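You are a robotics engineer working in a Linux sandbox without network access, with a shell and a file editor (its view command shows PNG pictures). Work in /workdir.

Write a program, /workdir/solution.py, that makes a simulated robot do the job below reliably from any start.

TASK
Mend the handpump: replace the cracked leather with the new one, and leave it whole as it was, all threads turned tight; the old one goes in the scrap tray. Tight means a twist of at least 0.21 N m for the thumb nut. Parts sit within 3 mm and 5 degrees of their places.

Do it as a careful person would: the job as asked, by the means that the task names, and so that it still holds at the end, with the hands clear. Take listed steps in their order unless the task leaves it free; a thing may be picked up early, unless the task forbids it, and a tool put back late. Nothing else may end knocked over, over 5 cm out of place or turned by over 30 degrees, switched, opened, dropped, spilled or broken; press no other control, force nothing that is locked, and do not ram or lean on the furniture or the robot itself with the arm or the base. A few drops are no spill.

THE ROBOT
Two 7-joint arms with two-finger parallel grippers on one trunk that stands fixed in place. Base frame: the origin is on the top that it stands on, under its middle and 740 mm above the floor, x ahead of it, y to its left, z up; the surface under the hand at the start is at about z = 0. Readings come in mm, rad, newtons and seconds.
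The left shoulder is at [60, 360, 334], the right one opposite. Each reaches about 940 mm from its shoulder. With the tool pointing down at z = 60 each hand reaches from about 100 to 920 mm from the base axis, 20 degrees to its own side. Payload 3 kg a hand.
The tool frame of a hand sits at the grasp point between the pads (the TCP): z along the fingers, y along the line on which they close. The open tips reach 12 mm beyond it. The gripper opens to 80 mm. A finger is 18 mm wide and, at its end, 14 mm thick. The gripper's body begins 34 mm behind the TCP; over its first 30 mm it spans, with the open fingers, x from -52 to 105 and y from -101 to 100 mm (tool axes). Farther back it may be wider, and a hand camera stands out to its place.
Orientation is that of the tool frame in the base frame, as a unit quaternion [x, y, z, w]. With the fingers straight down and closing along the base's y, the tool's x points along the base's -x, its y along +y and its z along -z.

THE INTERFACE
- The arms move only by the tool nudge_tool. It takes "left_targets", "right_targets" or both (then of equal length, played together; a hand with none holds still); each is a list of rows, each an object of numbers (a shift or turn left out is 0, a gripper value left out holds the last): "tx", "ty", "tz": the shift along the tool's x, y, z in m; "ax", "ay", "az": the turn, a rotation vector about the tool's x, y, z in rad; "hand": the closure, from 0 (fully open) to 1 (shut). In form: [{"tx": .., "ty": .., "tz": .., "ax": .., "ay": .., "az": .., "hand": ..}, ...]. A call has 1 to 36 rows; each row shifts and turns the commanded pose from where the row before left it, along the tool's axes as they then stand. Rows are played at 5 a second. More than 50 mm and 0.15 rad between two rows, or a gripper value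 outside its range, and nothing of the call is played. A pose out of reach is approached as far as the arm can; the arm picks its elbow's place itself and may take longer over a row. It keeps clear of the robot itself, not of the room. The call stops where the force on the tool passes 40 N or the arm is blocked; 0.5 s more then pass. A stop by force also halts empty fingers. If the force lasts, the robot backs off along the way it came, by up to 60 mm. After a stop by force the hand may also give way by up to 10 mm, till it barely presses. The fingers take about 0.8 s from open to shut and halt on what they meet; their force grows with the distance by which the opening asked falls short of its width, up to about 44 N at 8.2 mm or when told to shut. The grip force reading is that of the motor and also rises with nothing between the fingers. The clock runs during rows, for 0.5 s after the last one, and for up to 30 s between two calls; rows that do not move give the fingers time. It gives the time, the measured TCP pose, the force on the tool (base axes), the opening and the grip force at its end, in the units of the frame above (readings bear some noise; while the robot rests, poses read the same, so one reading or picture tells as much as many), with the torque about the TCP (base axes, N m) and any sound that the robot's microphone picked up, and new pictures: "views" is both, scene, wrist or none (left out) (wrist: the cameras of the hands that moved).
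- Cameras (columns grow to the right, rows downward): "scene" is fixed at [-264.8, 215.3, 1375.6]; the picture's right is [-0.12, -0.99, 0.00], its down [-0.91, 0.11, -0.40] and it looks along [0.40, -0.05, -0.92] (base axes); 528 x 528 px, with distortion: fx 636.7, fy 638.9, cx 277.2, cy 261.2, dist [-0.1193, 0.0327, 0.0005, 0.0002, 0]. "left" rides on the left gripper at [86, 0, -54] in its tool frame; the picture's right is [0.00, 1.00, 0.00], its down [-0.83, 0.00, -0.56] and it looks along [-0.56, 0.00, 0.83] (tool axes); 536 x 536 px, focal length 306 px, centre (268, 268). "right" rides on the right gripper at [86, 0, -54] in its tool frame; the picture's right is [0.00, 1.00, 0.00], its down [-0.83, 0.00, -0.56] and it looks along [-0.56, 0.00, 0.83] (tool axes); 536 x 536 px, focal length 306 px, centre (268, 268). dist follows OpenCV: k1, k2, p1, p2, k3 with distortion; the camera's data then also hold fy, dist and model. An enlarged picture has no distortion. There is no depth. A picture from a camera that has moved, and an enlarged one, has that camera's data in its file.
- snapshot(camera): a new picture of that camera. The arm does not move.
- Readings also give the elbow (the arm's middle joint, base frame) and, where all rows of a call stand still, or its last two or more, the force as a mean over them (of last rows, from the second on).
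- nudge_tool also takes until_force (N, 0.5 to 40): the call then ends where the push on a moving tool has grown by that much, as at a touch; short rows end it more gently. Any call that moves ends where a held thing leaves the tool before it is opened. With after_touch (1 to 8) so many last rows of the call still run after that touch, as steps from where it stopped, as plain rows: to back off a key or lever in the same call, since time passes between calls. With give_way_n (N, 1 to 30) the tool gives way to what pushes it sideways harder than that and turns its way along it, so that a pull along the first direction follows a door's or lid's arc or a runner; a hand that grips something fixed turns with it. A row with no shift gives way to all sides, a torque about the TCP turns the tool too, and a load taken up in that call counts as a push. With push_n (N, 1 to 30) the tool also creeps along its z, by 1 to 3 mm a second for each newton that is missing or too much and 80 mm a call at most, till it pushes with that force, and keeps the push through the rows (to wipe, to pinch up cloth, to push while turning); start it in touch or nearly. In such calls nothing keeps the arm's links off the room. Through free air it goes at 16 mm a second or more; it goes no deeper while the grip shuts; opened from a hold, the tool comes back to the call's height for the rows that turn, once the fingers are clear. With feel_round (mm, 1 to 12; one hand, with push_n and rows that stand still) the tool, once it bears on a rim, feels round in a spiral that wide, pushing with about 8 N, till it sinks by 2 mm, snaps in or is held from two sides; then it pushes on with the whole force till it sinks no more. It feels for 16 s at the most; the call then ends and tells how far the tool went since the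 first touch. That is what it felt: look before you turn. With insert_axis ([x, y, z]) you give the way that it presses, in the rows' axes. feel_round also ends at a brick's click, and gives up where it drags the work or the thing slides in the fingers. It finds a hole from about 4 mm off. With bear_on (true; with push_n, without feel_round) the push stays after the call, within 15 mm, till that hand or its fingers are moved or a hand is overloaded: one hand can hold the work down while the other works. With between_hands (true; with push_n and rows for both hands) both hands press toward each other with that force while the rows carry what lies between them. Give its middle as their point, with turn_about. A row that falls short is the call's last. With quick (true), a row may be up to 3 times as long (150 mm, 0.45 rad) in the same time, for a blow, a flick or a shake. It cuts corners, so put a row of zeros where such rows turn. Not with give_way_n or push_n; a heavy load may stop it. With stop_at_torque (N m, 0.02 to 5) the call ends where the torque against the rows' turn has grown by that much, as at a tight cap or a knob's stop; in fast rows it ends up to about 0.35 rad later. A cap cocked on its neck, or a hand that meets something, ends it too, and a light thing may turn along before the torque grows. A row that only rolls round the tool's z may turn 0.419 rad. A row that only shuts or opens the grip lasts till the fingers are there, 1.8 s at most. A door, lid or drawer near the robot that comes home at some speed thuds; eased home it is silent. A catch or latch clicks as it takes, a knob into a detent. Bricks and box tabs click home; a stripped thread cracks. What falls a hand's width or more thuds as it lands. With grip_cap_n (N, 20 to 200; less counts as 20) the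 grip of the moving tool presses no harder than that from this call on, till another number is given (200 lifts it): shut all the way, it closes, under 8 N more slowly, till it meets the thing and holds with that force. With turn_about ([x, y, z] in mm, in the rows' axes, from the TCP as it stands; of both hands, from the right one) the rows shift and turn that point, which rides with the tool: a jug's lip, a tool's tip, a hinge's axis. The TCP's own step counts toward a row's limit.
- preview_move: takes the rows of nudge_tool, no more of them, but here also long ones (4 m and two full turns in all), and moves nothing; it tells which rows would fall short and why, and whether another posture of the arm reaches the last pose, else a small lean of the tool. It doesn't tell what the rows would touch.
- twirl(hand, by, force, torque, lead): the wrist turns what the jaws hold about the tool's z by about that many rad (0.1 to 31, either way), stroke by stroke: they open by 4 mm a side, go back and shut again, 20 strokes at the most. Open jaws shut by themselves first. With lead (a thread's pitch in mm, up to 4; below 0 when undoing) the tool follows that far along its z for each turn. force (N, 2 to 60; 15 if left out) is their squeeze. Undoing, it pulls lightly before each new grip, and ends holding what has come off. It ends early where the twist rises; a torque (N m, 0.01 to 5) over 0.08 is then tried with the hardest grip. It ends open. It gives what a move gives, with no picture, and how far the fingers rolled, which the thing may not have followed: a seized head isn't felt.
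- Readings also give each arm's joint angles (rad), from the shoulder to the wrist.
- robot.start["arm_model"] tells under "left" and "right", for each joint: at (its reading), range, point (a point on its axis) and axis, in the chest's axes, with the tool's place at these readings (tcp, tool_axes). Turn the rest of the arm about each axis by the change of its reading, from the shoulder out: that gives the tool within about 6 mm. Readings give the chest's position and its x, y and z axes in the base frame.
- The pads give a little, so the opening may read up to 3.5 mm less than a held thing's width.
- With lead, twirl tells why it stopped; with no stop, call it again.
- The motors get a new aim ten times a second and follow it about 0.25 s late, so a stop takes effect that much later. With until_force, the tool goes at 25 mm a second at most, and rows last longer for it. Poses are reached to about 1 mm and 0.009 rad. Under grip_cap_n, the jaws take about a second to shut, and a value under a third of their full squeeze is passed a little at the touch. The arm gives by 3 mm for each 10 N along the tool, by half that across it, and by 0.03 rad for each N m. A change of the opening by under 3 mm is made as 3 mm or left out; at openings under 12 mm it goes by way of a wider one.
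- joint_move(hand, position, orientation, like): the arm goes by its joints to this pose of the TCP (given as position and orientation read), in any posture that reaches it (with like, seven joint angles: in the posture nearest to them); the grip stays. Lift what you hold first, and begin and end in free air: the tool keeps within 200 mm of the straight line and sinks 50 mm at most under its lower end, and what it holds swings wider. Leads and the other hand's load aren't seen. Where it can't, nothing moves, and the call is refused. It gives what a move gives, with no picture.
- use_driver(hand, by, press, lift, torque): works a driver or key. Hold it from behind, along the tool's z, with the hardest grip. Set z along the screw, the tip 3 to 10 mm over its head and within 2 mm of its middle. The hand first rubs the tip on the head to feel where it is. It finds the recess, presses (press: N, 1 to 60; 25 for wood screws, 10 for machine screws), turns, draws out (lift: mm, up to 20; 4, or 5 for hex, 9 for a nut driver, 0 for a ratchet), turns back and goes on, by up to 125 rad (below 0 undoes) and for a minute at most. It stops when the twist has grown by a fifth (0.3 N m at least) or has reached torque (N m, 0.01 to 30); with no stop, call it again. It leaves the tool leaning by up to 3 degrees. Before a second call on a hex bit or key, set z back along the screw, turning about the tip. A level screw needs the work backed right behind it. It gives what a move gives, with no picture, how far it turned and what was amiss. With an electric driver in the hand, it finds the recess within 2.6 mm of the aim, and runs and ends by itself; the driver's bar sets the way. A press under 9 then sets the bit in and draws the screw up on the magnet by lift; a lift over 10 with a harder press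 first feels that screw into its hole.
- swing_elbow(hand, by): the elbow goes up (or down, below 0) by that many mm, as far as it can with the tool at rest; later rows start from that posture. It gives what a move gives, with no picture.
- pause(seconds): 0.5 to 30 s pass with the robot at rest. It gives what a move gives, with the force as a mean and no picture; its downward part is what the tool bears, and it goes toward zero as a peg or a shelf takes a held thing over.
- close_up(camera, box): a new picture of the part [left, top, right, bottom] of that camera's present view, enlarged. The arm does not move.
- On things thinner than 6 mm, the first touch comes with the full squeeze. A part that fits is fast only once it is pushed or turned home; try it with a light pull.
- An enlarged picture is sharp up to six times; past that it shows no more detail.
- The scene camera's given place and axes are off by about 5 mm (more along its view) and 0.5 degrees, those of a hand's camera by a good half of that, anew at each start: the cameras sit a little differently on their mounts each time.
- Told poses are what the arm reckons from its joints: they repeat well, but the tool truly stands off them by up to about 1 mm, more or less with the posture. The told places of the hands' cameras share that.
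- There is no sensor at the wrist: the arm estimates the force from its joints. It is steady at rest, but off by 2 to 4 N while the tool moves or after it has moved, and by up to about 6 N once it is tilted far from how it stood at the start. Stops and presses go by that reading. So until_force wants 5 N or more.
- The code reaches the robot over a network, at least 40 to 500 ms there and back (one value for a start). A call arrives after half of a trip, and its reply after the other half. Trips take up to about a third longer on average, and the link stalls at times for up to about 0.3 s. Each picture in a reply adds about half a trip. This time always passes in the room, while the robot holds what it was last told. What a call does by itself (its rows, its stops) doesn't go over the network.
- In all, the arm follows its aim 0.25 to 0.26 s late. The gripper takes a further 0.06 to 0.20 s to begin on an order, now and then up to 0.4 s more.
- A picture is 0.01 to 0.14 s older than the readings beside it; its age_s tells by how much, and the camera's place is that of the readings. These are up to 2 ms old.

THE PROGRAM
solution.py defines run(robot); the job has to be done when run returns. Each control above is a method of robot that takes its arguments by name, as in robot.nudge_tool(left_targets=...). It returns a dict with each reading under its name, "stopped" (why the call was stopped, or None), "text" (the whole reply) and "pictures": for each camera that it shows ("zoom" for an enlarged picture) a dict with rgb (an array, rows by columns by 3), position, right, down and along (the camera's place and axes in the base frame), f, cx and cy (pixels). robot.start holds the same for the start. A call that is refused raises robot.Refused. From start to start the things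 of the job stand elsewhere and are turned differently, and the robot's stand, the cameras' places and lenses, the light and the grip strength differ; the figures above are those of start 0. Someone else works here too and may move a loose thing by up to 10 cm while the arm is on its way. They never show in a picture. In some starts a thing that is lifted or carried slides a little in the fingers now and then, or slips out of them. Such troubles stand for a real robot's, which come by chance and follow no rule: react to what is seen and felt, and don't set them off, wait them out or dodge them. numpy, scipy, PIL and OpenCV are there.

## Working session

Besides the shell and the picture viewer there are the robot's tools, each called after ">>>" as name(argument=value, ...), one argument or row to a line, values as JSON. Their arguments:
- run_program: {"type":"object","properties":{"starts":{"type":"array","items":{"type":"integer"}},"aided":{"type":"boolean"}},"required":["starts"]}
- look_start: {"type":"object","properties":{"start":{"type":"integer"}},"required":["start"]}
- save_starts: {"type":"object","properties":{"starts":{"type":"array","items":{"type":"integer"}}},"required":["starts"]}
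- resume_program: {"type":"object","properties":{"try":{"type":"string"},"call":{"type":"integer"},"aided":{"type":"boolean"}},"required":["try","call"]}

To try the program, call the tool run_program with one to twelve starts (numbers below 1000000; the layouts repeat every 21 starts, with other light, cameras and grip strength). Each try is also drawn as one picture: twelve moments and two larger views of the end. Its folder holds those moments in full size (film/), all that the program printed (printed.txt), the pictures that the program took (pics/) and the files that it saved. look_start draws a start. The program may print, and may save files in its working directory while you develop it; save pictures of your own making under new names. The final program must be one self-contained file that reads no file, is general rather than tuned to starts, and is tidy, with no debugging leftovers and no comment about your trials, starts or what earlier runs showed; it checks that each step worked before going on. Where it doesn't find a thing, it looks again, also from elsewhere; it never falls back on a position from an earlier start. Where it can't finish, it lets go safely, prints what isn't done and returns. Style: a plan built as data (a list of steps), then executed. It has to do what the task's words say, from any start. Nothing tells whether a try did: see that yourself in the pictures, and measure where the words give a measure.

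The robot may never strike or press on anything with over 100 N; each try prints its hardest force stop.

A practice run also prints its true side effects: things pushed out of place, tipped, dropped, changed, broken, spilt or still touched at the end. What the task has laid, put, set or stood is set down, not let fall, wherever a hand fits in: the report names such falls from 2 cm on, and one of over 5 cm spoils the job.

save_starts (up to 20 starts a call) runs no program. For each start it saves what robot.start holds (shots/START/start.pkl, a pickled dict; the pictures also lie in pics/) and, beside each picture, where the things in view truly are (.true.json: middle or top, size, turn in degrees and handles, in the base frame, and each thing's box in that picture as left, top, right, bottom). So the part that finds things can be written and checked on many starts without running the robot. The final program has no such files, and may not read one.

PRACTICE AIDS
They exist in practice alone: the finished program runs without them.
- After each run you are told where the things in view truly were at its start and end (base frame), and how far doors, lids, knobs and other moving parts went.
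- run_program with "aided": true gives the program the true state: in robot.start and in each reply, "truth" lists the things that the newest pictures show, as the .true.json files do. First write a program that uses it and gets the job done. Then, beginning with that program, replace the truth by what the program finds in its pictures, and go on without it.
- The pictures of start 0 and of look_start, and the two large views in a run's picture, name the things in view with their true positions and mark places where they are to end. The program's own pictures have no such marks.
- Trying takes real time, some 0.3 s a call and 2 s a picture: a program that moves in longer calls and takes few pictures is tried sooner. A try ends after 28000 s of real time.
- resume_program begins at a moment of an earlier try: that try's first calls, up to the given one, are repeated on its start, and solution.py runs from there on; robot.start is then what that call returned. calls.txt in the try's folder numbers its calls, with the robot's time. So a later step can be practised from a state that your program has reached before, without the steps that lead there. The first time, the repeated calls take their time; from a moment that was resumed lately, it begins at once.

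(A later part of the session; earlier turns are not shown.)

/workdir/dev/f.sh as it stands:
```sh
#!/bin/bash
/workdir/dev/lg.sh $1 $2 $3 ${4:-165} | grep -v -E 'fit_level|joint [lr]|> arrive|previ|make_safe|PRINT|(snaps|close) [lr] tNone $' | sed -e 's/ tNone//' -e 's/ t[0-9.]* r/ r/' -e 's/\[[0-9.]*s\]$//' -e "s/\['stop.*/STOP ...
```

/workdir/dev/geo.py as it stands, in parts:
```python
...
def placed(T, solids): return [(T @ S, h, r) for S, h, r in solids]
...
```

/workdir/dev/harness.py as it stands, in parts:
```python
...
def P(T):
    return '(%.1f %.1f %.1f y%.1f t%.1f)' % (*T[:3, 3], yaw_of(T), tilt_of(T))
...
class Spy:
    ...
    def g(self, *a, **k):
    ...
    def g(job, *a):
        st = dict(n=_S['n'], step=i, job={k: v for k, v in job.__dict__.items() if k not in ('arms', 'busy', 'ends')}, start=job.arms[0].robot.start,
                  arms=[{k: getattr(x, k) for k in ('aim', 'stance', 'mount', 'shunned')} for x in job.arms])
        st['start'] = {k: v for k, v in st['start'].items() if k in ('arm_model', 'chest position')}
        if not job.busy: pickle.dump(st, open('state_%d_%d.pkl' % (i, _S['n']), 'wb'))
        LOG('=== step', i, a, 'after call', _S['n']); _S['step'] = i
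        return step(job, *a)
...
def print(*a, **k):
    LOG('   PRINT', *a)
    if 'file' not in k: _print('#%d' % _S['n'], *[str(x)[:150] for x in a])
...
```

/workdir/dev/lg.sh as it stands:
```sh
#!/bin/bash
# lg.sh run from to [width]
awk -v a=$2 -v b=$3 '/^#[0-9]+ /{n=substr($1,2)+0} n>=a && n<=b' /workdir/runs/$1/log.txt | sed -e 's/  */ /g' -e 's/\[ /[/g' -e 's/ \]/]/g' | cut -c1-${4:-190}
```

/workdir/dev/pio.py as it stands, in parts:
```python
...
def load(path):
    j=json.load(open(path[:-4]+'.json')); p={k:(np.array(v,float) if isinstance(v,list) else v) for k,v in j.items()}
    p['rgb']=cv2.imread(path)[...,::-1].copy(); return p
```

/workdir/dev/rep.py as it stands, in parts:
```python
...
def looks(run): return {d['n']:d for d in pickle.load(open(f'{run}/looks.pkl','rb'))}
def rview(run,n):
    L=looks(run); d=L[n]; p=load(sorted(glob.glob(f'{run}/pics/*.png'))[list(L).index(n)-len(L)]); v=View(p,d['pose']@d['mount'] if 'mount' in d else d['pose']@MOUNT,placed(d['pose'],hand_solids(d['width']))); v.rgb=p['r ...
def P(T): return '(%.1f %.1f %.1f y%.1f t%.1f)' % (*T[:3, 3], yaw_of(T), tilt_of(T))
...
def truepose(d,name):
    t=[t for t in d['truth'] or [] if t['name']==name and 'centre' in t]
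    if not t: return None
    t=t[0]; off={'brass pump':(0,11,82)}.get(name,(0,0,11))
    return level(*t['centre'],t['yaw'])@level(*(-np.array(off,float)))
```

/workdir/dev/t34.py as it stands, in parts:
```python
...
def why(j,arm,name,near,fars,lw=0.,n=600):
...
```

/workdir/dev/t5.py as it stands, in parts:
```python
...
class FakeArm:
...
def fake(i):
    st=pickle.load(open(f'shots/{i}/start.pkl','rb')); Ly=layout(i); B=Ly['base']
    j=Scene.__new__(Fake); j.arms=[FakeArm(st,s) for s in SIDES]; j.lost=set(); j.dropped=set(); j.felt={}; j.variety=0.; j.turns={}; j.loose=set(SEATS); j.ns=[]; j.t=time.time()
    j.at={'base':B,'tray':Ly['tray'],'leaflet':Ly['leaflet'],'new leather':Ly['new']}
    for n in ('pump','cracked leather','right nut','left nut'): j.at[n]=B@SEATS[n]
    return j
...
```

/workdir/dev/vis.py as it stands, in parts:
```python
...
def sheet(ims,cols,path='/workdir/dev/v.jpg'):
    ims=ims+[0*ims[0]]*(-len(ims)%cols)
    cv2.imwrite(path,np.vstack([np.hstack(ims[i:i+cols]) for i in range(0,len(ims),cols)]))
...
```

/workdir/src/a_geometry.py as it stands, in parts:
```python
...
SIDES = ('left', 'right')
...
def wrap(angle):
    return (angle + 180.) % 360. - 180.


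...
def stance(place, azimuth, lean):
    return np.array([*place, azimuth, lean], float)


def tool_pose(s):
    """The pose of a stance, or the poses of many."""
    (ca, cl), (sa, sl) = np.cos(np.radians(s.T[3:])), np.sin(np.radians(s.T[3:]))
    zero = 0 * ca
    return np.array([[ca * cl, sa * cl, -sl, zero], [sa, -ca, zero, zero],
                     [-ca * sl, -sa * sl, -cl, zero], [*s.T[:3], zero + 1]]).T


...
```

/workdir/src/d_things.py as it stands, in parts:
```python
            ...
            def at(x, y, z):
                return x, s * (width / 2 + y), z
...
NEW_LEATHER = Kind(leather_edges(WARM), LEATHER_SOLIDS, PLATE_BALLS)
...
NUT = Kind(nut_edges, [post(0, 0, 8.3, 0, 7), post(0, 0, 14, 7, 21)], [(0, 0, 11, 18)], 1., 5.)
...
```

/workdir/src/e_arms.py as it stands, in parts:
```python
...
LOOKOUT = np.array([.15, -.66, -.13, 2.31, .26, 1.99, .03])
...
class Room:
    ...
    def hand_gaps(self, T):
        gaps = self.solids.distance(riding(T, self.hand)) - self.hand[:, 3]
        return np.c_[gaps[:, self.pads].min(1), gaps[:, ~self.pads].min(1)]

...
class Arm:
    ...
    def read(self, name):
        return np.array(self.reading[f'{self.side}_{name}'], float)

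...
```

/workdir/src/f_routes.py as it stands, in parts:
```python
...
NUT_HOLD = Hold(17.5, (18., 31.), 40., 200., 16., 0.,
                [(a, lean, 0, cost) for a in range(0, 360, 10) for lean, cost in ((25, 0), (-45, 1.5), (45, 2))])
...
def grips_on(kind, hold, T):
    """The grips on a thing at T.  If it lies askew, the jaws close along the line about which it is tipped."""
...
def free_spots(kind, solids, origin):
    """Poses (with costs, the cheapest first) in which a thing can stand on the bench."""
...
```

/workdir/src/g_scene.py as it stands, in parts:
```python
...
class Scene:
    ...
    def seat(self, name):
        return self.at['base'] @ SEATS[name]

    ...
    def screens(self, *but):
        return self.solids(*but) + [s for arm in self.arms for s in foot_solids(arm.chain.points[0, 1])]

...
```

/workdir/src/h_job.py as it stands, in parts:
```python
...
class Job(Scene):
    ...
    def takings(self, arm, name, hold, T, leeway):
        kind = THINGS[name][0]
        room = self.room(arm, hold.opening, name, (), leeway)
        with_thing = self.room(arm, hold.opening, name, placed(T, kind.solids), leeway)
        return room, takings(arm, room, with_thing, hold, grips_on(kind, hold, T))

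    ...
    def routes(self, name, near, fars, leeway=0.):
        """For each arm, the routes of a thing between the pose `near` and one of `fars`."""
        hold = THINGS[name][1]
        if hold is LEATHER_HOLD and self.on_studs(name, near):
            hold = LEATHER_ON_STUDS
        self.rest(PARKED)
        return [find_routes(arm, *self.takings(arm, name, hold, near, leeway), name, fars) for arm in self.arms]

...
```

```bash
cd /workdir; echo 69; dev/f.sh 032_start69 335 352 215 | grep -v still_there; dev/f.sh 032_start69 380 392 215 | grep -v still_there;  dev/f.sh 032_start69 412 424 215 | grep -v still_there; grep -E 'start_route new|=== step 8 \(.n' runs/032_start69/log.txt | cut -c1-120 | tail -22
```

```text
69
#340 nudge l r1 [299.8 360. 681.3 -180. -3.78] e[0.06 -0.11 -0.21] lag-0.00 F[1. -0.8 1.8] Tz0.09 w44.4 g0 
 > start_route new leather (72.8 -216.2 -0.0 y-31.6 t0.0) . -> left 
 > examine . new leather (72.8 -216.2 -0.0 y-31.6 t0.0) 1.4 -> (75.5 -218.3 0.0 y-31.4 t0.0) share 0.90 n 92 
#348 nudge l r1 [71. -204. 71.8 108.4 15.8] e[0.32 -0.06 -0.27] lag-0.21 F[1.1 -0.3 3.6] Tz-0.03 w44.4 g0 
#349 nudge l r11 [75. -216.4 26. 108.41 15.9] e[-0.52 1.91 6.8] lag-0.20 F[-0.4 -0.4 2.6] Tz0.09 w44.4 g0 ["left hand out of reach, approached as far as the arm can: row 11 (row 11: the arm would meet the rob
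 !! reach_for left new leather (72.8 -216.2 -0.0 y-31.6 t0.0) [72.75 -216.16 19.2 108.42 16.] -> the left arm stopped: out of reach
#350 nudge l r2 [75. -216.4 26.1 108.41 15.9] e[0. 0. 0.1] lag0.00 F[-0.5 -0.4 2.5] Tz0.09 w44.4 g0 
#351 nudge l r7 [68.8 -198.6 93.7 108.4 15.96] e[-0.14 -0.39 0.38] lag-0.01 F[1. -0.8 1.3] Tz-0.06 w44.4 g0 
 > start_route new leather (75.2 -215.7 0.0 y-31.9 t0.0) . -> None 
#383 nudge l r1 [299.7 360.4 681.4 179.89 -3.9] e[-0.04 0.29 -0.11] lag-0.12 F[1.2 0. 1.8] Tz0.10 w44.4 g0 
 > start_route new leather (75.2 -215.7 0.0 y-31.9 t0.0) . -> left 
 > examine . new leather (75.2 -215.7 0.0 y-31.9 t0.0) 1.4 -> (75.2 -217.7 0.0 y-31.3 t0.0) share 0.96 n 98 
#391 nudge l r1 [70.4 -203.1 72.5 108.36 15.94] e[0. 0.18 0.42] lag-0.31 F[1.3 0.9 2.4] Tz-0.15 w44.4 g0 
#392 nudge l r11 [74.9 -216.9 23. 108.36 15.94] e[-0.35 0.74 3.78] lag-0.31 F[1.7 -0.6 1.7] Tz0.07 w44.4 g0 ["left hand out of reach, approached as far as the arm can: row 11 (row 11: the arm would meet the r
 !! reach_for left new leather (75.2 -215.7 0.0 y-31.9 t0.0) [75.19 -215.69 19.2 108.11 16.] -> the left arm stopped: out of reach
 > start_route new leather (135.5 -19.9 70.0 y-89.8 t0.0) . -> None 
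 > start_route new leather (74.8 -217.4 0.0 y-31.9 t0.0) . -> None 
#413 nudge l r1 [299.9 359.8 681.5 179.89 -4.01] e[0.16 -0.31 -0.01] lag-0.11 F[0.3 0.1 1.] Tz0.09 w44.4 g0 
 > start_route new leather (74.8 -217.4 0.0 y-31.9 t0.0) . -> left 
 > examine . new leather (74.8 -217.4 0.0 y-31.9 t0.0) 1.4 -> (75.3 -217.7 -0.0 y-31.6 t0.0) share 0.93 n 95 
#420 nudge l r1 [83.9 -204.9 72.1 58.26 16.06] e[0.65 -0.1 0.03] lag-0.19 F[0.3 0.3 2.9] Tz0.23 w44.4 g0 
#421 nudge l r11 [76.4 -216.9 21.7 58.26 16.06] e[1.09 0.82 2.5] lag-0.19 F[1.9 -0.6 2.2] Tz0.22 w44.4 g0 
 !! reach_for left new leather (74.8 -217.4 0.0 y-31.9 t0.0) [74.81 -217.41 19.2 58.12 16.] -> the fingers met something on the way to the new leather
#422 nudge l r2 [76.3 -216.8 21.9 58.26 16.06] e[0.99 0.92 2.7] lag-0.19 F[1.9 -0.7 2.1] Tz0.21 w44.4 g0 
#423 nudge l r7 [86.2 -200.2 88.9 58.26 16.06] e[0.79 1.08 2.41] lag-0.19 F[1.3 0.3 1.6] Tz-0.18 w44.4 g0 
   > start_route new leather (75.2 -215.7 0.0 y-31.9 t0.0) . -> None [17.9s]
   > start_route new leather (75.2 -215.7 0.0 y-31.9 t0.0) . -> left [2.9s]
=== step 8 ('new leather',) after call 409
   > start_route new leather (135.5 -19.9 70.0 y-89.8 t0.0) . -> None [75.1s]
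   > start_route new leather (74.8 -217.4 0.0 y-31.9 t0.0) . -> None [28.8s]
   > start_route new leather (74.8 -217.4 0.0 y-31.9 t0.0) . -> left [1.7s]
=== step 8 ('new leather',) after call 436
   > start_route new leather (135.5 -19.9 70.0 y-89.8 t0.0) . -> None [75.2s]
   > start_route new leather (74.7 -219.1 -0.0 y-31.5 t0.0) . -> None [26.8s]
   > start_route new leather (74.7 -219.1 -0.0 y-31.5 t0.0) . -> left [15.4s]
=== step 8 ('new leather',) after call 533
   > start_route new leather (135.5 -19.9 70.0 y-89.8 t0.0) . -> None [75.2s]
   > start_route new leather (92.0 -212.4 -0.0 y-30.4 t0.0) . -> None [41.3s]
   > start_route new leather (92.0 -212.4 -0.0 y-30.4 t0.0) . -> left [1.9s]
=== step 8 ('new leather',) after call 596
   > start_route new leather (135.5 -19.9 70.0 y-89.8 t0.0) . -> None [77.0s]
   > start_route new leather (90.7 -211.9 -0.0 y-30.4 t0.0) . -> None [24.5s]
   > start_route new leather (90.7 -211.9 -0.0 y-30.4 t0.0) . -> left [1.8s]
=== step 8 ('new leather',) after call 656
   > start_route new leather (135.5 -19.9 70.0 y-89.8 t0.0) . -> None [67.7s]
   > start_route new leather (96.0 -216.2 -0.0 y-30.1 t0.0) . -> None [23.9s]
   > start_route new leather (96.0 -216.2 -0.0 y-30.1 t0.0) . -> left [1.8s]
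```

```bash
cd /workdir; grep -E 'start_route|=== step [0-9]+ \(.[a-z]|> deliver|!! deliver|PRINT|> arrive' runs/032_start69/log.txt | sed -e 's/  */ /g' -e 's/\[ /[/g' | awk '/step 7/{p=1} p' | cut -c1-150 | sed -e 's/arrive \(left\|right\) new leather .* ->/arrive \1/' | uniq -c | head -70; cat dev/t34.py; cat dev/t5.py | head -40
```

```text
      1 === step 7 ('cracked leather',) after call 280
      1  > arrive right cracked leather [0.57 -0.21 0.82 2.72 0.22 0.75 -3.34] [0.84 0.88 0.56 1.49 -0.37 1.03 -2.28] . -> False [0.2s]
      1  > arrive right cracked leather [-0.66 0.7 1.83 2.81 -0.99 0.84 0.56] [0.62 0.93 0.84 1.65 -0.83 0.95 1.08] . -> True [0.3s]
      1  > start_route cracked leather (135.5 -19.9 70.0 y-89.8 t0.0) . -> right [22.9s]
      1  > deliver right cracked leather End[135.54 -19.92 89.2 -94.82 0. ] End[236.5 292.81 23.2 -140.72 0. ] -> None [0.3s]
      1 === step 8 ('new leather',) after call 323
      1  > start_route new leather (135.5 -19.9 70.0 y-89.8 t0.0) . -> None [76.9s]
      1  > arrive left False [1.4s]
      1  > arrive left True [0.5s]
      1  > start_route new leather (72.8 -216.2 -0.0 y-31.6 t0.0) . -> left [15.3s]
      1  PRINT lay the new leather on the base: the left arm stopped: out of reach
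      1 === step 8 ('new leather',) after call 365
      1  > start_route new leather (135.5 -19.9 70.0 y-89.8 t0.0) . -> None [74.5s]
      1  > arrive left False [0.5s]
      1  > start_route new leather (75.2 -215.7 0.0 y-31.9 t0.0) . -> None [17.9s]
      1  > arrive left True [0.6s]
      1  > start_route new leather (75.2 -215.7 0.0 y-31.9 t0.0) . -> left [2.9s]
      1  PRINT lay the new leather on the base: the left arm stopped: out of reach
      1 === step 8 ('new leather',) after call 409
      1  > start_route new leather (135.5 -19.9 70.0 y-89.8 t0.0) . -> None [75.1s]
      1  > start_route new leather (74.8 -217.4 0.0 y-31.9 t0.0) . -> None [28.8s]
      1  > arrive left True [0.2s]
      1  > start_route new leather (74.8 -217.4 0.0 y-31.9 t0.0) . -> left [1.7s]
      1  PRINT lay the new leather on the base: the fingers met something on the way to the new leather
      1 === step 8 ('new leather',) after call 436
      1  > start_route new leather (135.5 -19.9 70.0 y-89.8 t0.0) . -> None [75.2s]
      1  > start_route new leather (74.7 -219.1 -0.0 y-31.5 t0.0) . -> None [26.8s]
      1  > arrive left False [0.6s]
      1  > arrive left False [2.1s]
      1  > arrive left False [0.5s]
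      1  > arrive left False [1.4s]
      1  > arrive left True [0.2s]
      1  > start_route new leather (74.7 -219.1 -0.0 y-31.5 t0.0) . -> left [15.4s]
      1  > deliver left new leather End[74.74 -219.09 19.2 218.48 -38. ] End[90. -210. 19.2 220. -38. ] -> None [0.3s]
      1 === step 8 ('new leather',) after call 533
      1  > start_route new leather (135.5 -19.9 70.0 y-89.8 t0.0) . -> None [75.2s]
      1  PRINT there is no clear path for the arm
      1  > arrive left False [9.5s]
      1  > arrive left False [0.9s]
      1  > arrive left False [0.5s]
      1  > start_route new leather (92.0 -212.4 -0.0 y-30.4 t0.0) . -> None [41.3s]
      1  > arrive left True [0.2s]
      1  > start_route new leather (92.0 -212.4 -0.0 y-30.4 t0.0) . -> left [1.9s]
      1  > deliver left new leather End[92.05 -212.45 19.2 219.6 -38. ] End[90. -210. 19.2 220. -38. ] -> None [0.3s]
      1 === step 8 ('new leather',) after call 596
      1  > start_route new leather (135.5 -19.9 70.0 y-89.8 t0.0) . -> None [77.0s]
      1  > arrive left False [0.6s]
      1  > arrive left False [0.5s]
      1  > start_route new leather (90.7 -211.9 -0.0 y-30.4 t0.0) . -> None [24.5s]
      1  > arrive left True [0.1s]
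      1  > start_route new leather (90.7 -211.9 -0.0 y-30.4 t0.0) . -> left [1.8s]
      1  > deliver left new leather End[90.69 -211.92 19.2 219.57 -38. ] End[90. -210. 19.2 220. -38. ] -> None [0.3s]
      1 === step 8 ('new leather',) after call 656
      1  > start_route new leather (135.5 -19.9 70.0 y-89.8 t0.0) . -> None [67.7s]
      1  > arrive left False [0.9s]
      1  > arrive left False [0.7s]
      1  > start_route new leather (96.0 -216.2 -0.0 y-30.1 t0.0) . -> None [23.9s]
      1  > arrive left True [0.2s]
      1  > start_route new leather (96.0 -216.2 -0.0 y-30.1 t0.0) . -> left [1.8s]
      1  > deliver left new leather End[96.03 -216.24 19.2 39.88 16. ] End[150. -240. 19.2 40. 16. ] -> None [0.3s]
      1  PRINT Not done: lay the new leather on the base; put the pump back; put the left nut on; turn the left nut tight; put the right nut on; turn the righ
__name__='x'; exec(open('/workdir/dev/t5.py').read())
from collections import Counter
NM='pads hand links foot body q1 q2 q3 q4 q5 q6 q7 load loadarm'.split()
def why(j,arm,name,near,fars,lw=0.,n=600):
    hold=THINGS[name][1]
    if hold is LEATHER_HOLD and j.on_studs(name,near): hold=LEATHER_ON_STUDS
    room,tk=j.takings(arm,name,hold,near,lw); C=Counter()
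    if not tk: print(arm.side,'no takings'); return
    print(arm.side,'takings',len(tk),Counter((int(wrap(t.grip.stance[3])//45*45),int(t.grip.stance[4])) for t in tk).most_common(8))
    for _ in range(n):
        t=tk[int(len(tk)*RANDOM.random()**2.5)]; far=fars[int(len(fars)*RANDOM.random()**2)][0]; d=draft_route(name,t,far)
        if not d: C['nodraft']+=1; continue
        way=np.array(d[1]); bad=[k for k in range(3,8) if not room.hand_fits(way[k][None])[0]]
        if bad: C['fit%d'%bad[0]]+=1; continue
        Q=t.last[None]; res=None
        for leg in range(2,7):
            for s in between(way[leg],way[leg+1],25.,10.):
                a,ok=room.chain.solve(Q,tool_pose(s[None]),3)
                g=room.gaps(a,d[2][None] if leg==3 else None)[0]
                if g.min()<0: res='%d:%s'%(leg,NM[g.argmin()]); break
                if not ok[0] or np.abs(a-Q).max()>.4: res='%d:ik'%leg; break
                Q=a
            if res: break
        C[res or 'OK']+=1
    print('   ',C.most_common())
exec(open('/workdir/dev/rep.py').read())
import os; SEED=int(os.environ.get('SEED',0)); RANDOM=np.random.default_rng(SEED)
class FakeArm:
    def __init__(s,st,side): s.side=side; s.chain=Chain(st,side); s.joints=PARKED.copy(); s.width=80.; s.shunned=[]
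    dislike=Arm.dislike
class Fake(Job):
    def rest(s,p): pass
    def undo(s,name): s.loose.add(name)
    def takings(s,*a):
        r=Job.takings(s,*a); s.ns.append(len(r[1])); return r
    def arrive(s,arm,name,first,last,way):
        op=THINGS[name][1].opening
        try: s.paths=len(s.room(arm,op,name).path(last,PARKED)),len(s.room(arm,op).path(PARKED,first))
        except Trouble: s.ns.append('NOPATH'); return False
        return True
    def routes(s,*a):
        s.last=Job.routes(s,*a); return s.last
    def carry(s,arm,name):
        if not arm: print(name,'NO ROUTE',s.ns); s.ns=[]; return
        a,b=s.ends; c=s.last[arm is s.arms[1]][0].cost
        print('%-9s'%name[:9],arm.side[0],'c%.1f'%c,s.ns,a.grip[[0,1,3,4]].round(),b.grip[[0,1,3,4]].round(),'via' if np.abs((a.over+b.over)/2-a.via).max()>1 else '','path',*s.paths,'t %.0f'%(time.time()-s.t),flush=True)
        s.at[name]=b.pose; s.ns=[]; s.t=time.time()
def fake(i):
    st=pickle.load(open(f'shots/{i}/start.pkl','rb')); Ly=layout(i); B=Ly['base']
    j=Scene.__new__(Fake); j.arms=[FakeArm(st,s) for s in SIDES]; j.lost=set(); j.dropped=set(); j.felt={}; j.variety=0.; j.turns={}; j.loose=set(SEATS); j.ns=[]; j.t=time.time()
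    j.at={'base':B,'tray':Ly['tray'],'leaflet':Ly['leaflet'],'new leather':Ly['new']}
    for n in ('pump','cracked leather','right nut','left nut'): j.at[n]=B@SEATS[n]
    return j
def do(j,step):
    for k in range(5):
        if step.check(j,*step.things): return
        step.action(j,*step.things)
    print('FAILED',step.title)
if __name__=='__main__':
  for i in map(int,sys.argv[1:]):
    j=fake(i); at=j.at
    print('---',i,at['base'][:2,3],at['new leather'][:2,3])
    for step in PLAN:
        if step.action in (Job.lay_aside,Job.scrap,Job.put_on):
            if 'nut' in step.things[0] and step.action is Job.lay_aside: at[step.things[0]]=j.rests_on_studs(step.things[0])
```

```bash
cd /workdir; cat >> dev/t34.py <<'E'
def state(path):
    S=pickle.load(open(path,'rb')); j=fake(0); j.arms=[FakeArm(S['start'],s) for s in SIDES]; j.__dict__.update(S['job']); return j
E
cat > dev/t44.py <<'E'
exec(open('/workdir/dev/t34.py').read())
j=state('runs/032_start69/state_8_323.pkl'); name='new leather'; T=j.at[name]; goal=j.seat(name)
spots=free_spots(NEW_LEATHER,j.screens(name),T)
for arm in j.arms:
    print('seat->here'); why(j,arm,name,goal,[(T,0)],6.,300)
    print('seat->spots'); why(j,arm,name,goal,spots,0.,300)
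    print('here->spots'); why(j,arm,name,T,spots,6.,300)
R=j.routes(name,goal,spots)
for r in R: print(len(r),[P(x.far.pose) for x in r[:6]])
E
OMP_NUM_THREADS=1 python3 dev/t44.py 2>&1 | cut -c1-330; dev/lg.sh 032_start69 349 349 420; grep -h 'previ' runs/032_start69/log.txt | grep -v 'every row' | cut -c1-150 | tail -5
```

```text
seat->here
left takings 239 [((90, -12), 29), ((90, -25), 26), ((-90, 22), 23), ((-90, 10), 22), ((-90, 16), 22), ((45, -25), 20), ((90, 0), 17), ((45, 0), 15)]
    [('fit5', 282), ('fit4', 18)]
seat->spots
left takings 175 [((90, -25), 25), ((-90, 22), 23), ((90, -12), 18), ((-90, 10), 17), ((-90, 16), 15), ((-90, 0), 12), ((45, -12), 10), ((-135, 16), 8)]
    [('fit5', 152), ('fit6', 65), ('fit4', 50), ('3:load', 9), ('3:q7', 8), ('3:q4', 5), ('4:q4', 3), ('3:body', 2), ('4:body', 2), ('OK', 1), ('3:q2', 1), ('6:links', 1), ('2:ik', 1)]
here->spots
left takings 70 [((45, 16), 25), ((0, 22), 17), ((90, 16), 13), ((90, 22), 10), ((-180, -38), 5)]
    [('fit4', 146), ('fit3', 56), ('fit5', 37), ('fit6', 36), ('3:hand', 10), ('3:load', 6), ('2:links', 5), ('3:q7', 1), ('fit7', 1), ('OK', 1), ('4:hand', 1)]
seat->here
right takings 133 [((45, 22), 18), ((-135, -25), 18), ((-90, -12), 17), ((45, 16), 16), ((90, 22), 15), ((-90, -25), 15), ((45, 10), 10), ((90, 16), 10)]
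    [('3:q7', 74), ('3:links', 68), ('3:load', 66), ('3:q4', 35), ('4:q4', 21), ('fit4', 11), ('4:links', 10), ('4:q7', 4), ('2:links', 4), ('4:body', 3), ('2:ik', 2), ('3:q3', 1), ('3:q2', 1)]
seat->spots
right takings 127 [((-135, -25), 19), ((-135, -12), 16), ((-90, -12), 15), ((-90, -25), 13), ((45, 10), 11), ((45, 16), 11), ((45, 22), 11), ((90, 10), 9)]
    [('fit6', 155), ('fit5', 40), ('3:load', 29), ('3:links', 10), ('2:links', 10), ('4:ik', 8), ('fit4', 8), ('3:q4', 8), ('fit7', 6), ('3:q7', 6), ('4:q7', 5), ('OK', 5), ('4:q4', 4), ('4:links', 2), ('4:q3', 1), ('4:hand', 1), ('5:links', 1), ('2:ik', 1)]
here->spots
right no takings
21 ['(420.0 390.0 0.0 y-90.0 t0.0)', '(390.0 390.0 0.0 y-30.0 t0.0)', '(390.0 360.0 0.0 y60.0 t0.0)', '(420.0 390.0 0.0 y150.0 t0.0)', '(420.0 390.0 0.0 y-90.0 t0.0)', '(420.0 390.0 0.0 y-90.0 t0.0)']
1 ['(90.0 150.0 0.0 y180.0 t0.0)']
#349 nudge l t823.9 r11 [75. -216.4 26. 108.41 15.9] e[-0.52 1.91 6.8] lag-0.20 F[-0.4 -0.4 2.6] Tz0.09 w44.4 g0 ["left hand out of reach, approached as far as the arm can: row 11 (row 11: the arm would meet the robot's body;"]
 !! reach_for left new leather (72.8 -216.2 -0.0 y-31.6 t0.0) [72.75 -216.16 19.2 108.42 16.] -> the left arm stopped: out of reach
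 PRINT lay the new leather on the base: the left arm stopped: out of reach
#557 previ l tNone ["left hand would fall short: row 8, 9, 10, 11 (row 8: the arm would meet the robot's body; short by 44.0 mm and"]
#605 previ l tNone ["left hand would fall short: row 7, 8, 9, 10 (row 7: the arm would meet the robot's body; short by 10.0 mm and "]
#618 previ l tNone ["left hand would fall short: row 8, 9, 10, 11 (row 8: the arm would meet the robot's body; short by 21.0 mm and"]
#669 previ l tNone ["left hand would fall short: row 8, 9, 10, 11 (row 8: the arm would meet the robot's body; short by 11.0 mm and"]
#683 previ l tNone ["left hand would fall short: row 8, 9, 10, 11 (row 8: the arm would meet the robot's body; short by 20.0 mm and"]
```

```bash
cd /workdir; echo 61; dev/f.sh 032_start61 312 316 230 | grep -v still_there; dev/f.sh 032_start61 427 445 170 | grep -v still_there;  dev/f.sh 032_start61 630 650 170 | grep -v still_there; echo 77;  dev/f.sh 032_start77 282 292 170 | grep -v still_there; cat src/a_geometry.py | sed -n '20,185p'
```

```text
61
 > examine . new leather (226.9 -305.3 -0.0 y153.3 t0.0) 1.4 -> (225.4 -303.7 -0.0 y153.6 t0.0) share 0.98 n 100 
#313 nudge l r1 [225.5 -303.9 75. -26.71 0.05] e[0.18 -0.17 0.8] lag-0.27 F[-1. -0.9 0.5] Tz0.07 w43.7 g0 
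#314 nudge l r11 [225.4 -303.3 36. -26.71 0.05] e[0.08 0.43 16.8] lag-0.27 F[-0.2 -1.2 1.7] Tz0.17 w43.7 g0 ["left hand out of reach, approached as far as the arm can: row 9 (row 9: the arm would meet the robot's body; s"]
 !! reach_for left new leather (226.9 -305.3 -0.0 y153.3 t0.0) [226.88 -305.3 19.2 -26.72 0.] -> the left arm stopped: out of reach
#315 nudge l r2 [225.4 -303.3 36.1 -26.71 0.05] e[0. 0. 0.1] lag0.00 F[-0.2 -1.2 1.7] Tz0.17 w43.7 g0 
#316 nudge l r7 [225.5 -303.4 106. -26.71 -0.16] e[0.04 -0.07 0.] lag-0.00 F[0. 0.2 2.] Tz-0.06 w43.7 g0 
#427 nudge l r3 [421. 290.5 148.9 90.18 -47.98] e[0.23 0.5 0.15] lag0.15 F[-0.1 -0.9 1.1] Tz-0.09 w75.8 g0 
#428 nudge l r11 [420.8 331.1 112.1 90.07 -48.06] e[0.05 0.23 0.16] lag0.04 F[0.5 -2.7 2.2] Tz0.03 w75.8 g0 
 > reach_for left pump (419.6 333.2 -0.0 y-90.0 t0.0) [419.55 333.16 112. 90.02 -48.] -> (-83.5 0.2 74.7 y-179.9 t131.9) 
#429 nudge l r2 [420.3 331.2 112. 90.04 -48.02] e[-0.45 0.33 0.06] lag0.01 F[0. -2.3 1.9] Tz-0.04 w51.6 g43 
#430 nudge l r9 [420.7 330.6 139.4 90.18 -47.98] e[-0.05 -0.27 0.41] lag0.15 F[-0.4 -3. -5.4] Tz-0.23 w51.6 g43 
#431 nudge l r1 [419.6 332.4 146.1 90.12 -47.98] e[0.05 -0.78 1.11] lag0.09 F[1.1 -1.5 1.7] Tz-0.04 w45.6 g0 
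#432 nudge l r31 [420.5 331.7 146.4 90.12 -47.98] e[234.57 401.74 -81.57] lag0.03 F[0.6 -0.7 0.9] Tz-0.14 w0.0 g33 STOP
 !! deliver left pump End[419.55 333.16 112. 90.02 -48.] End[185.94 -70.03 186. 90.09 -48.] -> the left arm stopped: stopped in row 1 (left hand): the held thing left the
#433 nudge l r2 [420.5 331.6 146.3 90.12 -47.98] e[0. -0.1 -0.1] lag0.00 F[0.5 -0.6 0.9] Tz-0.14 w75.6 g0 
#434 nudge l r9 [420. 280.4 233. 90.15 -47.91] e[-0.6 0.74 -0.26] lag0.03 F[1.6 0.2 0.7] Tz-0.10 w75.6 g0 
=== step 9 () after call 434
#439 snaps l brass p[426 364 82] y-69 t0 
 > examine . right nut (328.6 -176.6 -0.0 y-120.0 t0.0) -> (331.5 -176.1 -0.0 y-120.0 t0.0) share 0.91 n 127 
 > examine . left nut (329.4 1.3 -0.0 y90.0 t0.0) -> (332.0 1.6 -0.0 y90.0 t0.0) share 0.92 n 133 
#631 nudge l r1 [299.7 359.8 681.7 -179.99 -4.01] e[0.2 -0.25 0.3] lag-0.00 F[-1.3 1.2 0.6] Tz-0.07 w39.6 g0 
 > start_route right nut (186.0 -132.1 86.5 y-90.0 t0.0) . -> left 
 > examine . right nut (326.9 -178.3 -0.0 y-110.0 t0.0) 1.4 -> (330.0 -179.4 -0.0 y-110.0 t0.0) share 0.92 n 67 
#639 nudge l r1 [322. -201.3 67.5 -110.04 25.14] e[-0. -0.06 0.16] lag-0.04 F[-1. -2.2 0.] Tz0.02 w39.6 g0 
#640 nudge l r11 [330.3 -178.8 17.6 -110.13 25.16] e[0.35 0.59 0.1] lag-0.13 F[-1.2 -0.2 0.3] Tz-0.07 w39.6 g0 
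 > reach_for left right nut (326.9 -178.3 -0.0 y-110.0 t0.0) [326.95 -178.3 17.5 -110. 25.] -> (8.1 0.1 15.6 y-0.1 t154.8) 
#641 nudge l r2 [330.2 -178.9 17.7 -110.13 25.16] e[0.25 0.49 0.2] lag-0.13 F[-1.1 -0.2 0.3] Tz-0.07 w0.0 g33 
#642 nudge l r2 [330.2 -178.8 17.6 -110.13 25.16] e[0.25 0.59 0.1] lag-0.13 F[-1.2 -0.2 0.4] Tz-0.07 w40.1 g0 
#643 nudge l r7 [319.7 -207.2 80.9 -110.13 25.16] e[-0.13 -0.01 -0.04] lag-0.13 F[-0.7 -0.8 0.2] Tz-0.05 w40.1 g0 
=== step 12 () after call 643
#650 snaps l thumb n[396 -131 11] y-71 t0 
77
#282 nudge r r2 [185.7 29.5 130.8 -90.49 -0.16] e[-0.09 -0.43 -0.4] lag-0.10 F[2.6 0.2 0.7] Tz-0.26 w19.5 g19 
#283 nudge r r19 [192.5 38.6 163.2 -91.94 0.08] e[-145.46 -176.82 107.] lag32.94 F[2.5 0.1 0.2] Tz-0.14 w2.5 g0 STOP
 !! deliver right cracked leather End[185.79 29.93 89.2 -90.39 0.] End[337.98 215.46 23.2 -124.88 0.] -> the right arm stopped: stopped in row 3 (right hand): the held th
#284 nudge r r2 [192.5 38.7 163.1 -91.94 0.08] e[0. 0.1 -0.1] lag0.00 F[2.4 -0.1 0.5] Tz-0.19 w44.1 g0 
#285 nudge r r7 [192.6 38.2 233.3 -91.94 0.08] e[0.11 -0.31 0.1] lag0.00 F[2. 1.2 -1.2] Tz-0.05 w44.1 g0 
=== step 7 () after call 285
#290 snaps l cracked[185 29 81] y-90 t0 


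class Trouble(Exception):
    """An attempt did not work out."""


# ---------------------------------------------------------------------------------------- geometry

def unit(v):
    return np.asarray(v, float) / np.linalg.norm(v, axis=-1, keepdims=True)


def wrap(angle):
    return (angle + 180.) % 360. - 180.


def heading(angle):
    return np.array([np.cos(np.radians(angle)), np.sin(np.radians(angle)), 0.])


def turn(axis, angle):
    return Rotation.from_euler(axis, angle, degrees=True).as_matrix()


def pose(place=(0, 0, 0), axes=np.eye(3)):
    T = np.eye(4)
    T[:3, :3], T[:3, 3] = axes, place
    return T


def level(x, y, z, yaw=0.):
    return pose((x, y, z), turn('z', yaw))


def inverse(T):
    return pose(-T[:3, :3].T @ T[:3, 3], T[:3, :3].T)


def apply(T, points):
    return np.asarray(points, float) @ T[:3, :3].T + T[:3, 3]


def riding(poses, points):
    """Where points lie that ride with each of many poses."""
    return points[..., :3] @ poses[:, :3, :3].transpose(0, 2, 1) + poses[:, None, :3, 3]


def nudged(T, changes):
    """A pose shifted along, and turned about, its own axes; one pose for each row of changes."""
    steps = np.tile(np.eye(4), (len(changes), 1, 1))
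    steps[:, :3, :3], steps[:, :3, 3] = Rotation.from_rotvec(changes[:, 3:], degrees=True).as_matrix(), changes[:, :3]
    return T @ steps


def yaw_of(T):
    return np.degrees(np.arctan2(T[1, 0], T[0, 0]))


def tilt_of(T):
    return np.degrees(np.arccos(np.clip(T[2, 2], -1, 1)))


def apart(A, B):
    """Distance and angle between two poses."""
    angle = Rotation.from_matrix(A[:3, :3].T @ B[:3, :3]).magnitude()
    return np.linalg.norm(A[:3, 3] - B[:3, 3]), np.degrees(angle)


def stance(place, azimuth, lean):
    return np.array([*place, azimuth, lean], float)


def tool_pose(s):
    """The pose of a stance, or the poses of many."""
    (ca, cl), (sa, sl) = np.cos(np.radians(s.T[3:])), np.sin(np.radians(s.T[3:]))
    zero = 0 * ca
    return np.array([[ca * cl, sa * cl, -sl, zero], [sa, -ca, zero, zero],
                     [-ca * sl, -sa * sl, -cl, zero], [*s.T[:3], zero + 1]]).T


def stance_of(T, near=0.):
    azimuth = near + wrap(np.degrees(np.arctan2(T[0, 1], -T[1, 1])) - near)
    return stance(T[:3, 3], azimuth, np.degrees(np.arctan2(-T[:3, 2] @ heading(azimuth), -T[2, 2])))


def shifted(s, by):
    return s + np.r_[by, 0., 0.]


def raised(s, height):
    return shifted(s, height * UP)


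def swung(s, angle):
    return s + [0., 0., 0., angle, 0.]


def backed(s, distance):
    return shifted(s, -distance * tool_pose(s)[:3, 2])


def between(a, b, step, swing):
    """The stances after a up to b, at most `step` and `swing` apart; a and b may be many."""
    count = max(np.linalg.norm((b - a)[..., :3], axis=-1).max() / step,
                np.linalg.norm((b - a)[..., 3:], axis=-1).max() / swing)
    return np.linspace(a, b, max(1, int(np.ceil(count - 1e-6))) + 1)[1:]


# A solid is a rectangle with round corners, drawn out along its z and swollen on all sides.
Solid = namedtuple('Solid', 'pose half corner swell')


def block(low, high, corner=0., axes=np.eye(3)):
    low, high = np.array(low, float), np.array(high, float)
    return Solid(pose((low + high) / 2, axes), (high - low) / 2, corner, 0.)


def post(x, y, radius, low, high):
    return block((x - radius, y - radius, low), (x + radius, y + radius, high), radius)


def rod(a, b, radius):
    a, b = np.array(a, float), np.array(b, float)
    axes = Rotation.align_vectors([unit(b - a)], [UP])[0].as_matrix()
    return Solid(pose((a + b) / 2, axes), np.array([radius, radius, np.linalg.norm(b - a) / 2]), radius, 0.)


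def ball(centre, radius):
    return Solid(pose(centre), np.zeros(3), 0., radius)


def placed(T, solids, swell=0.):
    return [Solid(T @ s.pose, s.half, s.corner, s.swell + swell) for s in solids]


class Solids:
    """Distances from many points to the nearest of many solids."""

    def __init__(self, solids):
        poses = np.array([s.pose for s in solids], np.float32)
        self.axes = poses[:, :3, :3].transpose(1, 2, 0).reshape(3, -1)
        self.shift = np.einsum('ki,kij->jk', poses[:, :3, 3], poses[:, :3, :3]).reshape(-1)
        self.corner = np.array([s.corner for s in solids], np.float32)
        self.swell = np.array([s.swell for s in solids], np.float32)
        self.core = np.array([s.half - [s.corner, s.corner, 0] for s in solids], np.float32).T

    def distance(self, points):
        local = points.reshape(-1, 3).astype(np.float32) @ self.axes - self.shift
        out = np.maximum(np.abs(local).reshape(len(local), 3, -1) - self.core, 0) ** 2
        side = np.maximum(np.sqrt(out[:, 0] + out[:, 1]) - self.corner, 0)
        return (np.sqrt(side ** 2 + out[:, 2]) - self.swell).min(1).reshape(points.shape[:-1])

    def hide(self, points, eye):
        """Which points lie behind a solid, seen from `eye`."""
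        reach = np.linalg.norm(eye - points, axis=1)
        rays, gone = unit(eye - points), np.ones(len(points))
        hidden = np.zeros(len(points), bool)
        for _ in range(48):
            going = np.flatnonzero(~hidden & (gone < reach - 4))
            if not len(going):
                break
            free = self.distance(points[going] + gone[going, None] * rays[going])
            hidden[going] = free <= 0
            gone[going] += np.maximum(free, 1.5 + gone[going] / 30)
        return hidden
```

```bash
cd /workdir; ls runs/032_start63/*.pkl | tr '\n' ' '; cat > dev/t44.py <<'E'
exec(open('/workdir/dev/t34.py').read())
j=state('runs/032_start63/state_5_249.pkl'); name='left nut'; T=j.at[name]
print({k:P(v) for k,v in j.at.items()})
for arm in j.arms:
    room=j.room(arm,40.,name,placed(T,NUT.solids),12.)
    G=grips_on(NUT,NUT_HOLD,T)
    print(' '.join('%d/%d:%s'%(wrap(g.stance[3]),g.stance[4],room.hand_gaps(tool_pose(g.stance[None]))[0].round().astype(int)) for g in G))
    print(len(j.takings(arm,name,NUT_HOLD,T,12.)[1]))
E
OMP_NUM_THREADS=1 python3 dev/t44.py 2>&1 | cut -c1-900; ls runs/032_start63/pics | sed -n '1,200p' | tail -12 | tr '\n' ' '
```

```text
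runs/032_start63/looks.pkl runs/032_start63/state_0_6.pkl runs/032_start63/state_1_40.pkl runs/032_start63/state_2_95.pkl runs/032_start63/state_3_99.pkl runs/032_start63/state_4_132.pkl runs/032_start63/state_5_205.pkl runs/032_start63/state_5_235.pkl runs/032_start63/state_5_249.pkl runs/032_start63/state_5_261.pkl runs/032_start63/state_5_275.pkl runs/032_start63/state_5_287.pkl runs/032_start63/state_5_299.pkl runs/032_start63/state_5_311.pkl {'base': '(186.2 80.2 -0.0 y-89.8 t0.0)', 'pump': '(186.2 80.2 74.0 y-89.8 t0.0)', 'cracked leather': '(186.2 80.2 70.0 y-89.8 t0.0)', 'right nut': '(299.8 -91.9 -0.0 y-90.0 t0.0)', 'left nut': '(225.0 217.1 14.0 y-25.0 t90.0)', 'tray': '(272.2 353.3 -0.0 y64.5 t0.0)', 'new leather': '(138.2 -97.6 -0.0 y149.3 t0.0)', 'leaflet': '(489.6 -113.3 0.0 y-84.5 t0.0)'}
-138/-50:[ -7 -13] -138/-38:[ -7 -13] -138/-25:[-6 -5] -138/-12:[ -7 -11] -138/0:[-7 -8] -138/12:[-8 -6] -138/25:[ -8 -19] 41/-50:[ -9 -31] 41/-38:[ -8 -25] 41/-25:[-8 -9] 41/-12:[-8 -6] 41/0:[-7 -6] 41/12:[-7 -6] 41/25:[ -6 -25] -48/-50:[ -3 -10] -48/-38:[-3 -7] -48/-25:[-2 -3] -48/-12:[-2 -4] -48/0:[ -2 -15] -48/12:[ -3 -27] -48/25:[ -3 -31] 131/-50:[ -4 -31] 131/-38:[ -4 -31] 131/-25:[ -3 -31] 131/-12:[ -3 -27] 131/0:[ -2 -15] 131/12:[-2 -2] 131/25:[-2 -3]
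0
-138/-50:[ -7 -13] -138/-38:[ -7 -13] -138/-25:[-6 -5] -138/-12:[ -7 -11] -138/0:[-7 -8] -138/12:[-8 -6] -138/25:[ -8 -19] 41/-50:[ -9 -31] 41/-38:[ -8 -25] 41/-25:[-8 -9] 41/-12:[-8 -6] 41/0:[-7 -6] 41/12:[-7 -6] 41/25:[ -6 -25] -48/-50:[ -3 -20] -48/-38:[-3 -7] -48/-25:[-2 -3] -48/-12:[-2 -4] -48/0:[ -2 -15] -48/12:[ -3 -27] -48/25:[ -3 -31] 131/-50:[ -4 -31] 131/-38:[ -4 -31] 131/-25:[ -3 -31] 131/-12:[ -3 -27] 131/0:[ -2 -15] 131/12:[-2 -2] 131/25:[ -2 -13]
0
341_left.json 341_left.png 342_right.json 342_right.png 343_zoom.json 343_zoom.png 344_zoom.json 344_zoom.png 345_zoom.json 345_zoom.png 346_zoom.json 346_zoom.png 
```

```bash
cd /workdir; cat dev/mont.py | head -20; python3 dev/mont.py dev/v.jpg 4 400 runs/032_start63/pics/341_left.png runs/032_start63/pics/342_right.png runs/032_start63/pics/345_zoom.png runs/032_start63/pics/346_zoom.png
```

```text
import sys
from PIL import Image, ImageDraw
out=sys.argv[1]; cols=int(sys.argv[2]); S=int(sys.argv[3]); fs=sys.argv[4:]
rows=(len(fs)+cols-1)//cols
im=Image.new('RGB',(cols*S,rows*S))
for i,f in enumerate(fs):
    a=Image.open(f).convert('RGB'); k=S/max(a.size); a=a.resize((int(a.size[0]*k),int(a.size[1]*k)),Image.LANCZOS)
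    ImageDraw.Draw(a).text((3,3),'/'.join(f.split('/')[-3:]).replace('/pics',''),fill=(255,255,0))
    im.paste(a,((i%cols)*S,(i//cols)*S))
im.save(out,quality=90)
```

View /workdir/dev/v.jpg

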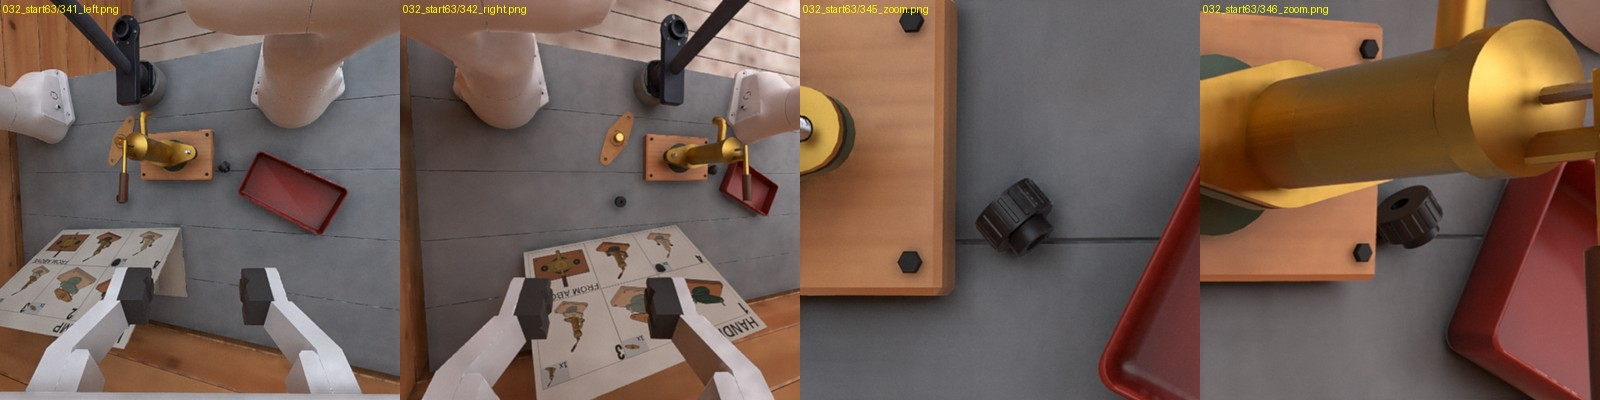

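```bash
cd /workdir; cat > dev/t45.py <<'E'
exec(open('/workdir/dev/rep.py').read())
ims=[]
for run,ns in (('runs/032_start60',(256,257)),('runs/032_start67',(None,None))):
    L=looks(run)
    if ns[0] is None:
        ks=[k for k in L if k>560]; full=[k for k in ks if np.abs(L[k]['q']-LOOKOUT).max()<.3]
        ns=full[:2] if L[full[0]]['side']!=L[full[1]]['side'] else full[1:3]
        ns=[k for k in full if 'zoom' not in sorted(glob.glob(f'{run}/pics/*.png'))[list(L).index(k)-len(L)]][:2]
    for n in ns:
        v=rview(run,n); print(n,[(t['centre'],t['yaw'],t['tilt']) for t in v.d['truth'] if t['name']=='brass pump'])
        y=v.channels[...,2]-.8*np.maximum(v.channels[...,1]-.06,0)
        ims.append(np.vstack([v.rgb[60:400,60:460,::-1],np.dstack([np.clip(y*1000,0,255).astype(np.uint8)]*3)[60:400,60:460]]))
sheet(ims,4)
E
OMP_NUM_THREADS=1 python3 dev/t45.py
```

```text
256 [([249.0, -61.0, 88.0], -70.0, 41)]
257 [([249.0, -61.0, 88.0], -70.0, 41)]
562 [([294.0, 266.0, 81.0], 61.0, 55)]
563 [([294.0, 266.0, 81.0], 61.0, 55)]
```

View /workdir/dev/v.jpg

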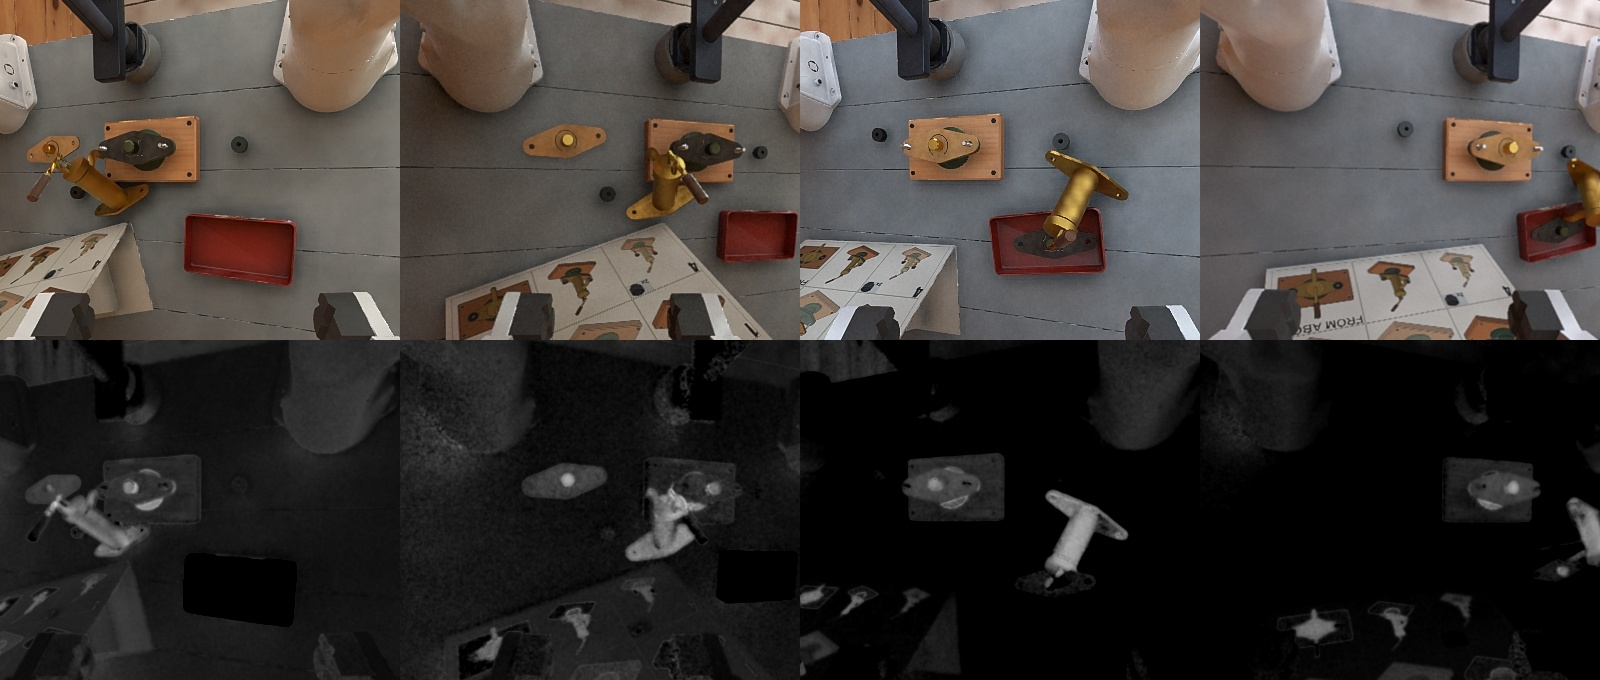

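```bash
cd /workdir; cat > dev/t46.py <<'E'
import re,sys,glob,collections
import numpy as np
D=collections.defaultdict(list)
for run in sorted(glob.glob('/workdir/runs/%s_*'%sys.argv[1])):
    for l in open(run+'/log.txt'):
        m=re.match(r'   > examine \. ([a-z ]+) \((\S+) (\S+) (\S+) y\S+ t(\S+)\)( \S+)? -> \((\S+) (\S+) .* share (\S+) n (\d+)',l)
        if m and float(m.group(5))<1 and np.hypot(float(m.group(2))-float(m.group(7)),float(m.group(3))-float(m.group(8)))<8:
            D[m.group(1).replace('left ','').replace('right ','')+(m.group(6) or '')].append((float(m.group(9)),run[-2:]))
for k,v in sorted(D.items()):
    s=np.array([a for a,_ in v]); print('%-22s n%4d'%(k,len(v)),np.percentile(s,[0,5,25,50]).round(2),collections.Counter(r for a,r in v if a<.6).most_common(6))
E
python3 dev/t46.py 032
```

```text
base 2.0               n  24 [0.55 0.62 0.73 0.78] [('65', 1)]
cracked leather        n  24 [0.14 0.2  0.52 0.61] [('79', 5), ('67', 3), ('68', 1), ('77', 1)]
cracked leather 1.4    n  11 [0.63 0.68 0.77 0.88] []
handpump               n  37 [0.55 0.69 0.75 0.78] [('67', 1)]
leaflet                n  33 [0.12 0.35 0.41 0.5 ] [('63', 2), ('64', 2), ('67', 2), ('68', 2), ('69', 2), ('77', 2)]
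new leather            n  30 [0.19 0.23 0.28 0.74] [('62', 2), ('63', 2), ('67', 2), ('69', 2), ('77', 2), ('61', 1)]
new leather 1.4        n  19 [0.89 0.9  0.94 0.97] []
nut                    n 258 [0.45 0.78 0.86 0.92] [('61', 1)]
nut 1.4                n  82 [0.7  0.81 0.84 0.88] []
pump                   n  57 [0.   0.   0.28 0.38] [('60', 32), ('67', 13), ('61', 1)]
pump 1.4               n  25 [0.01 0.27 0.87 0.89] [('60', 3), ('67', 1)]
tray                   n 181 [0.32 0.34 0.5  0.61] [('67', 29), ('60', 22), ('68', 6), ('61', 2), ('62', 2), ('63', 2)]
```

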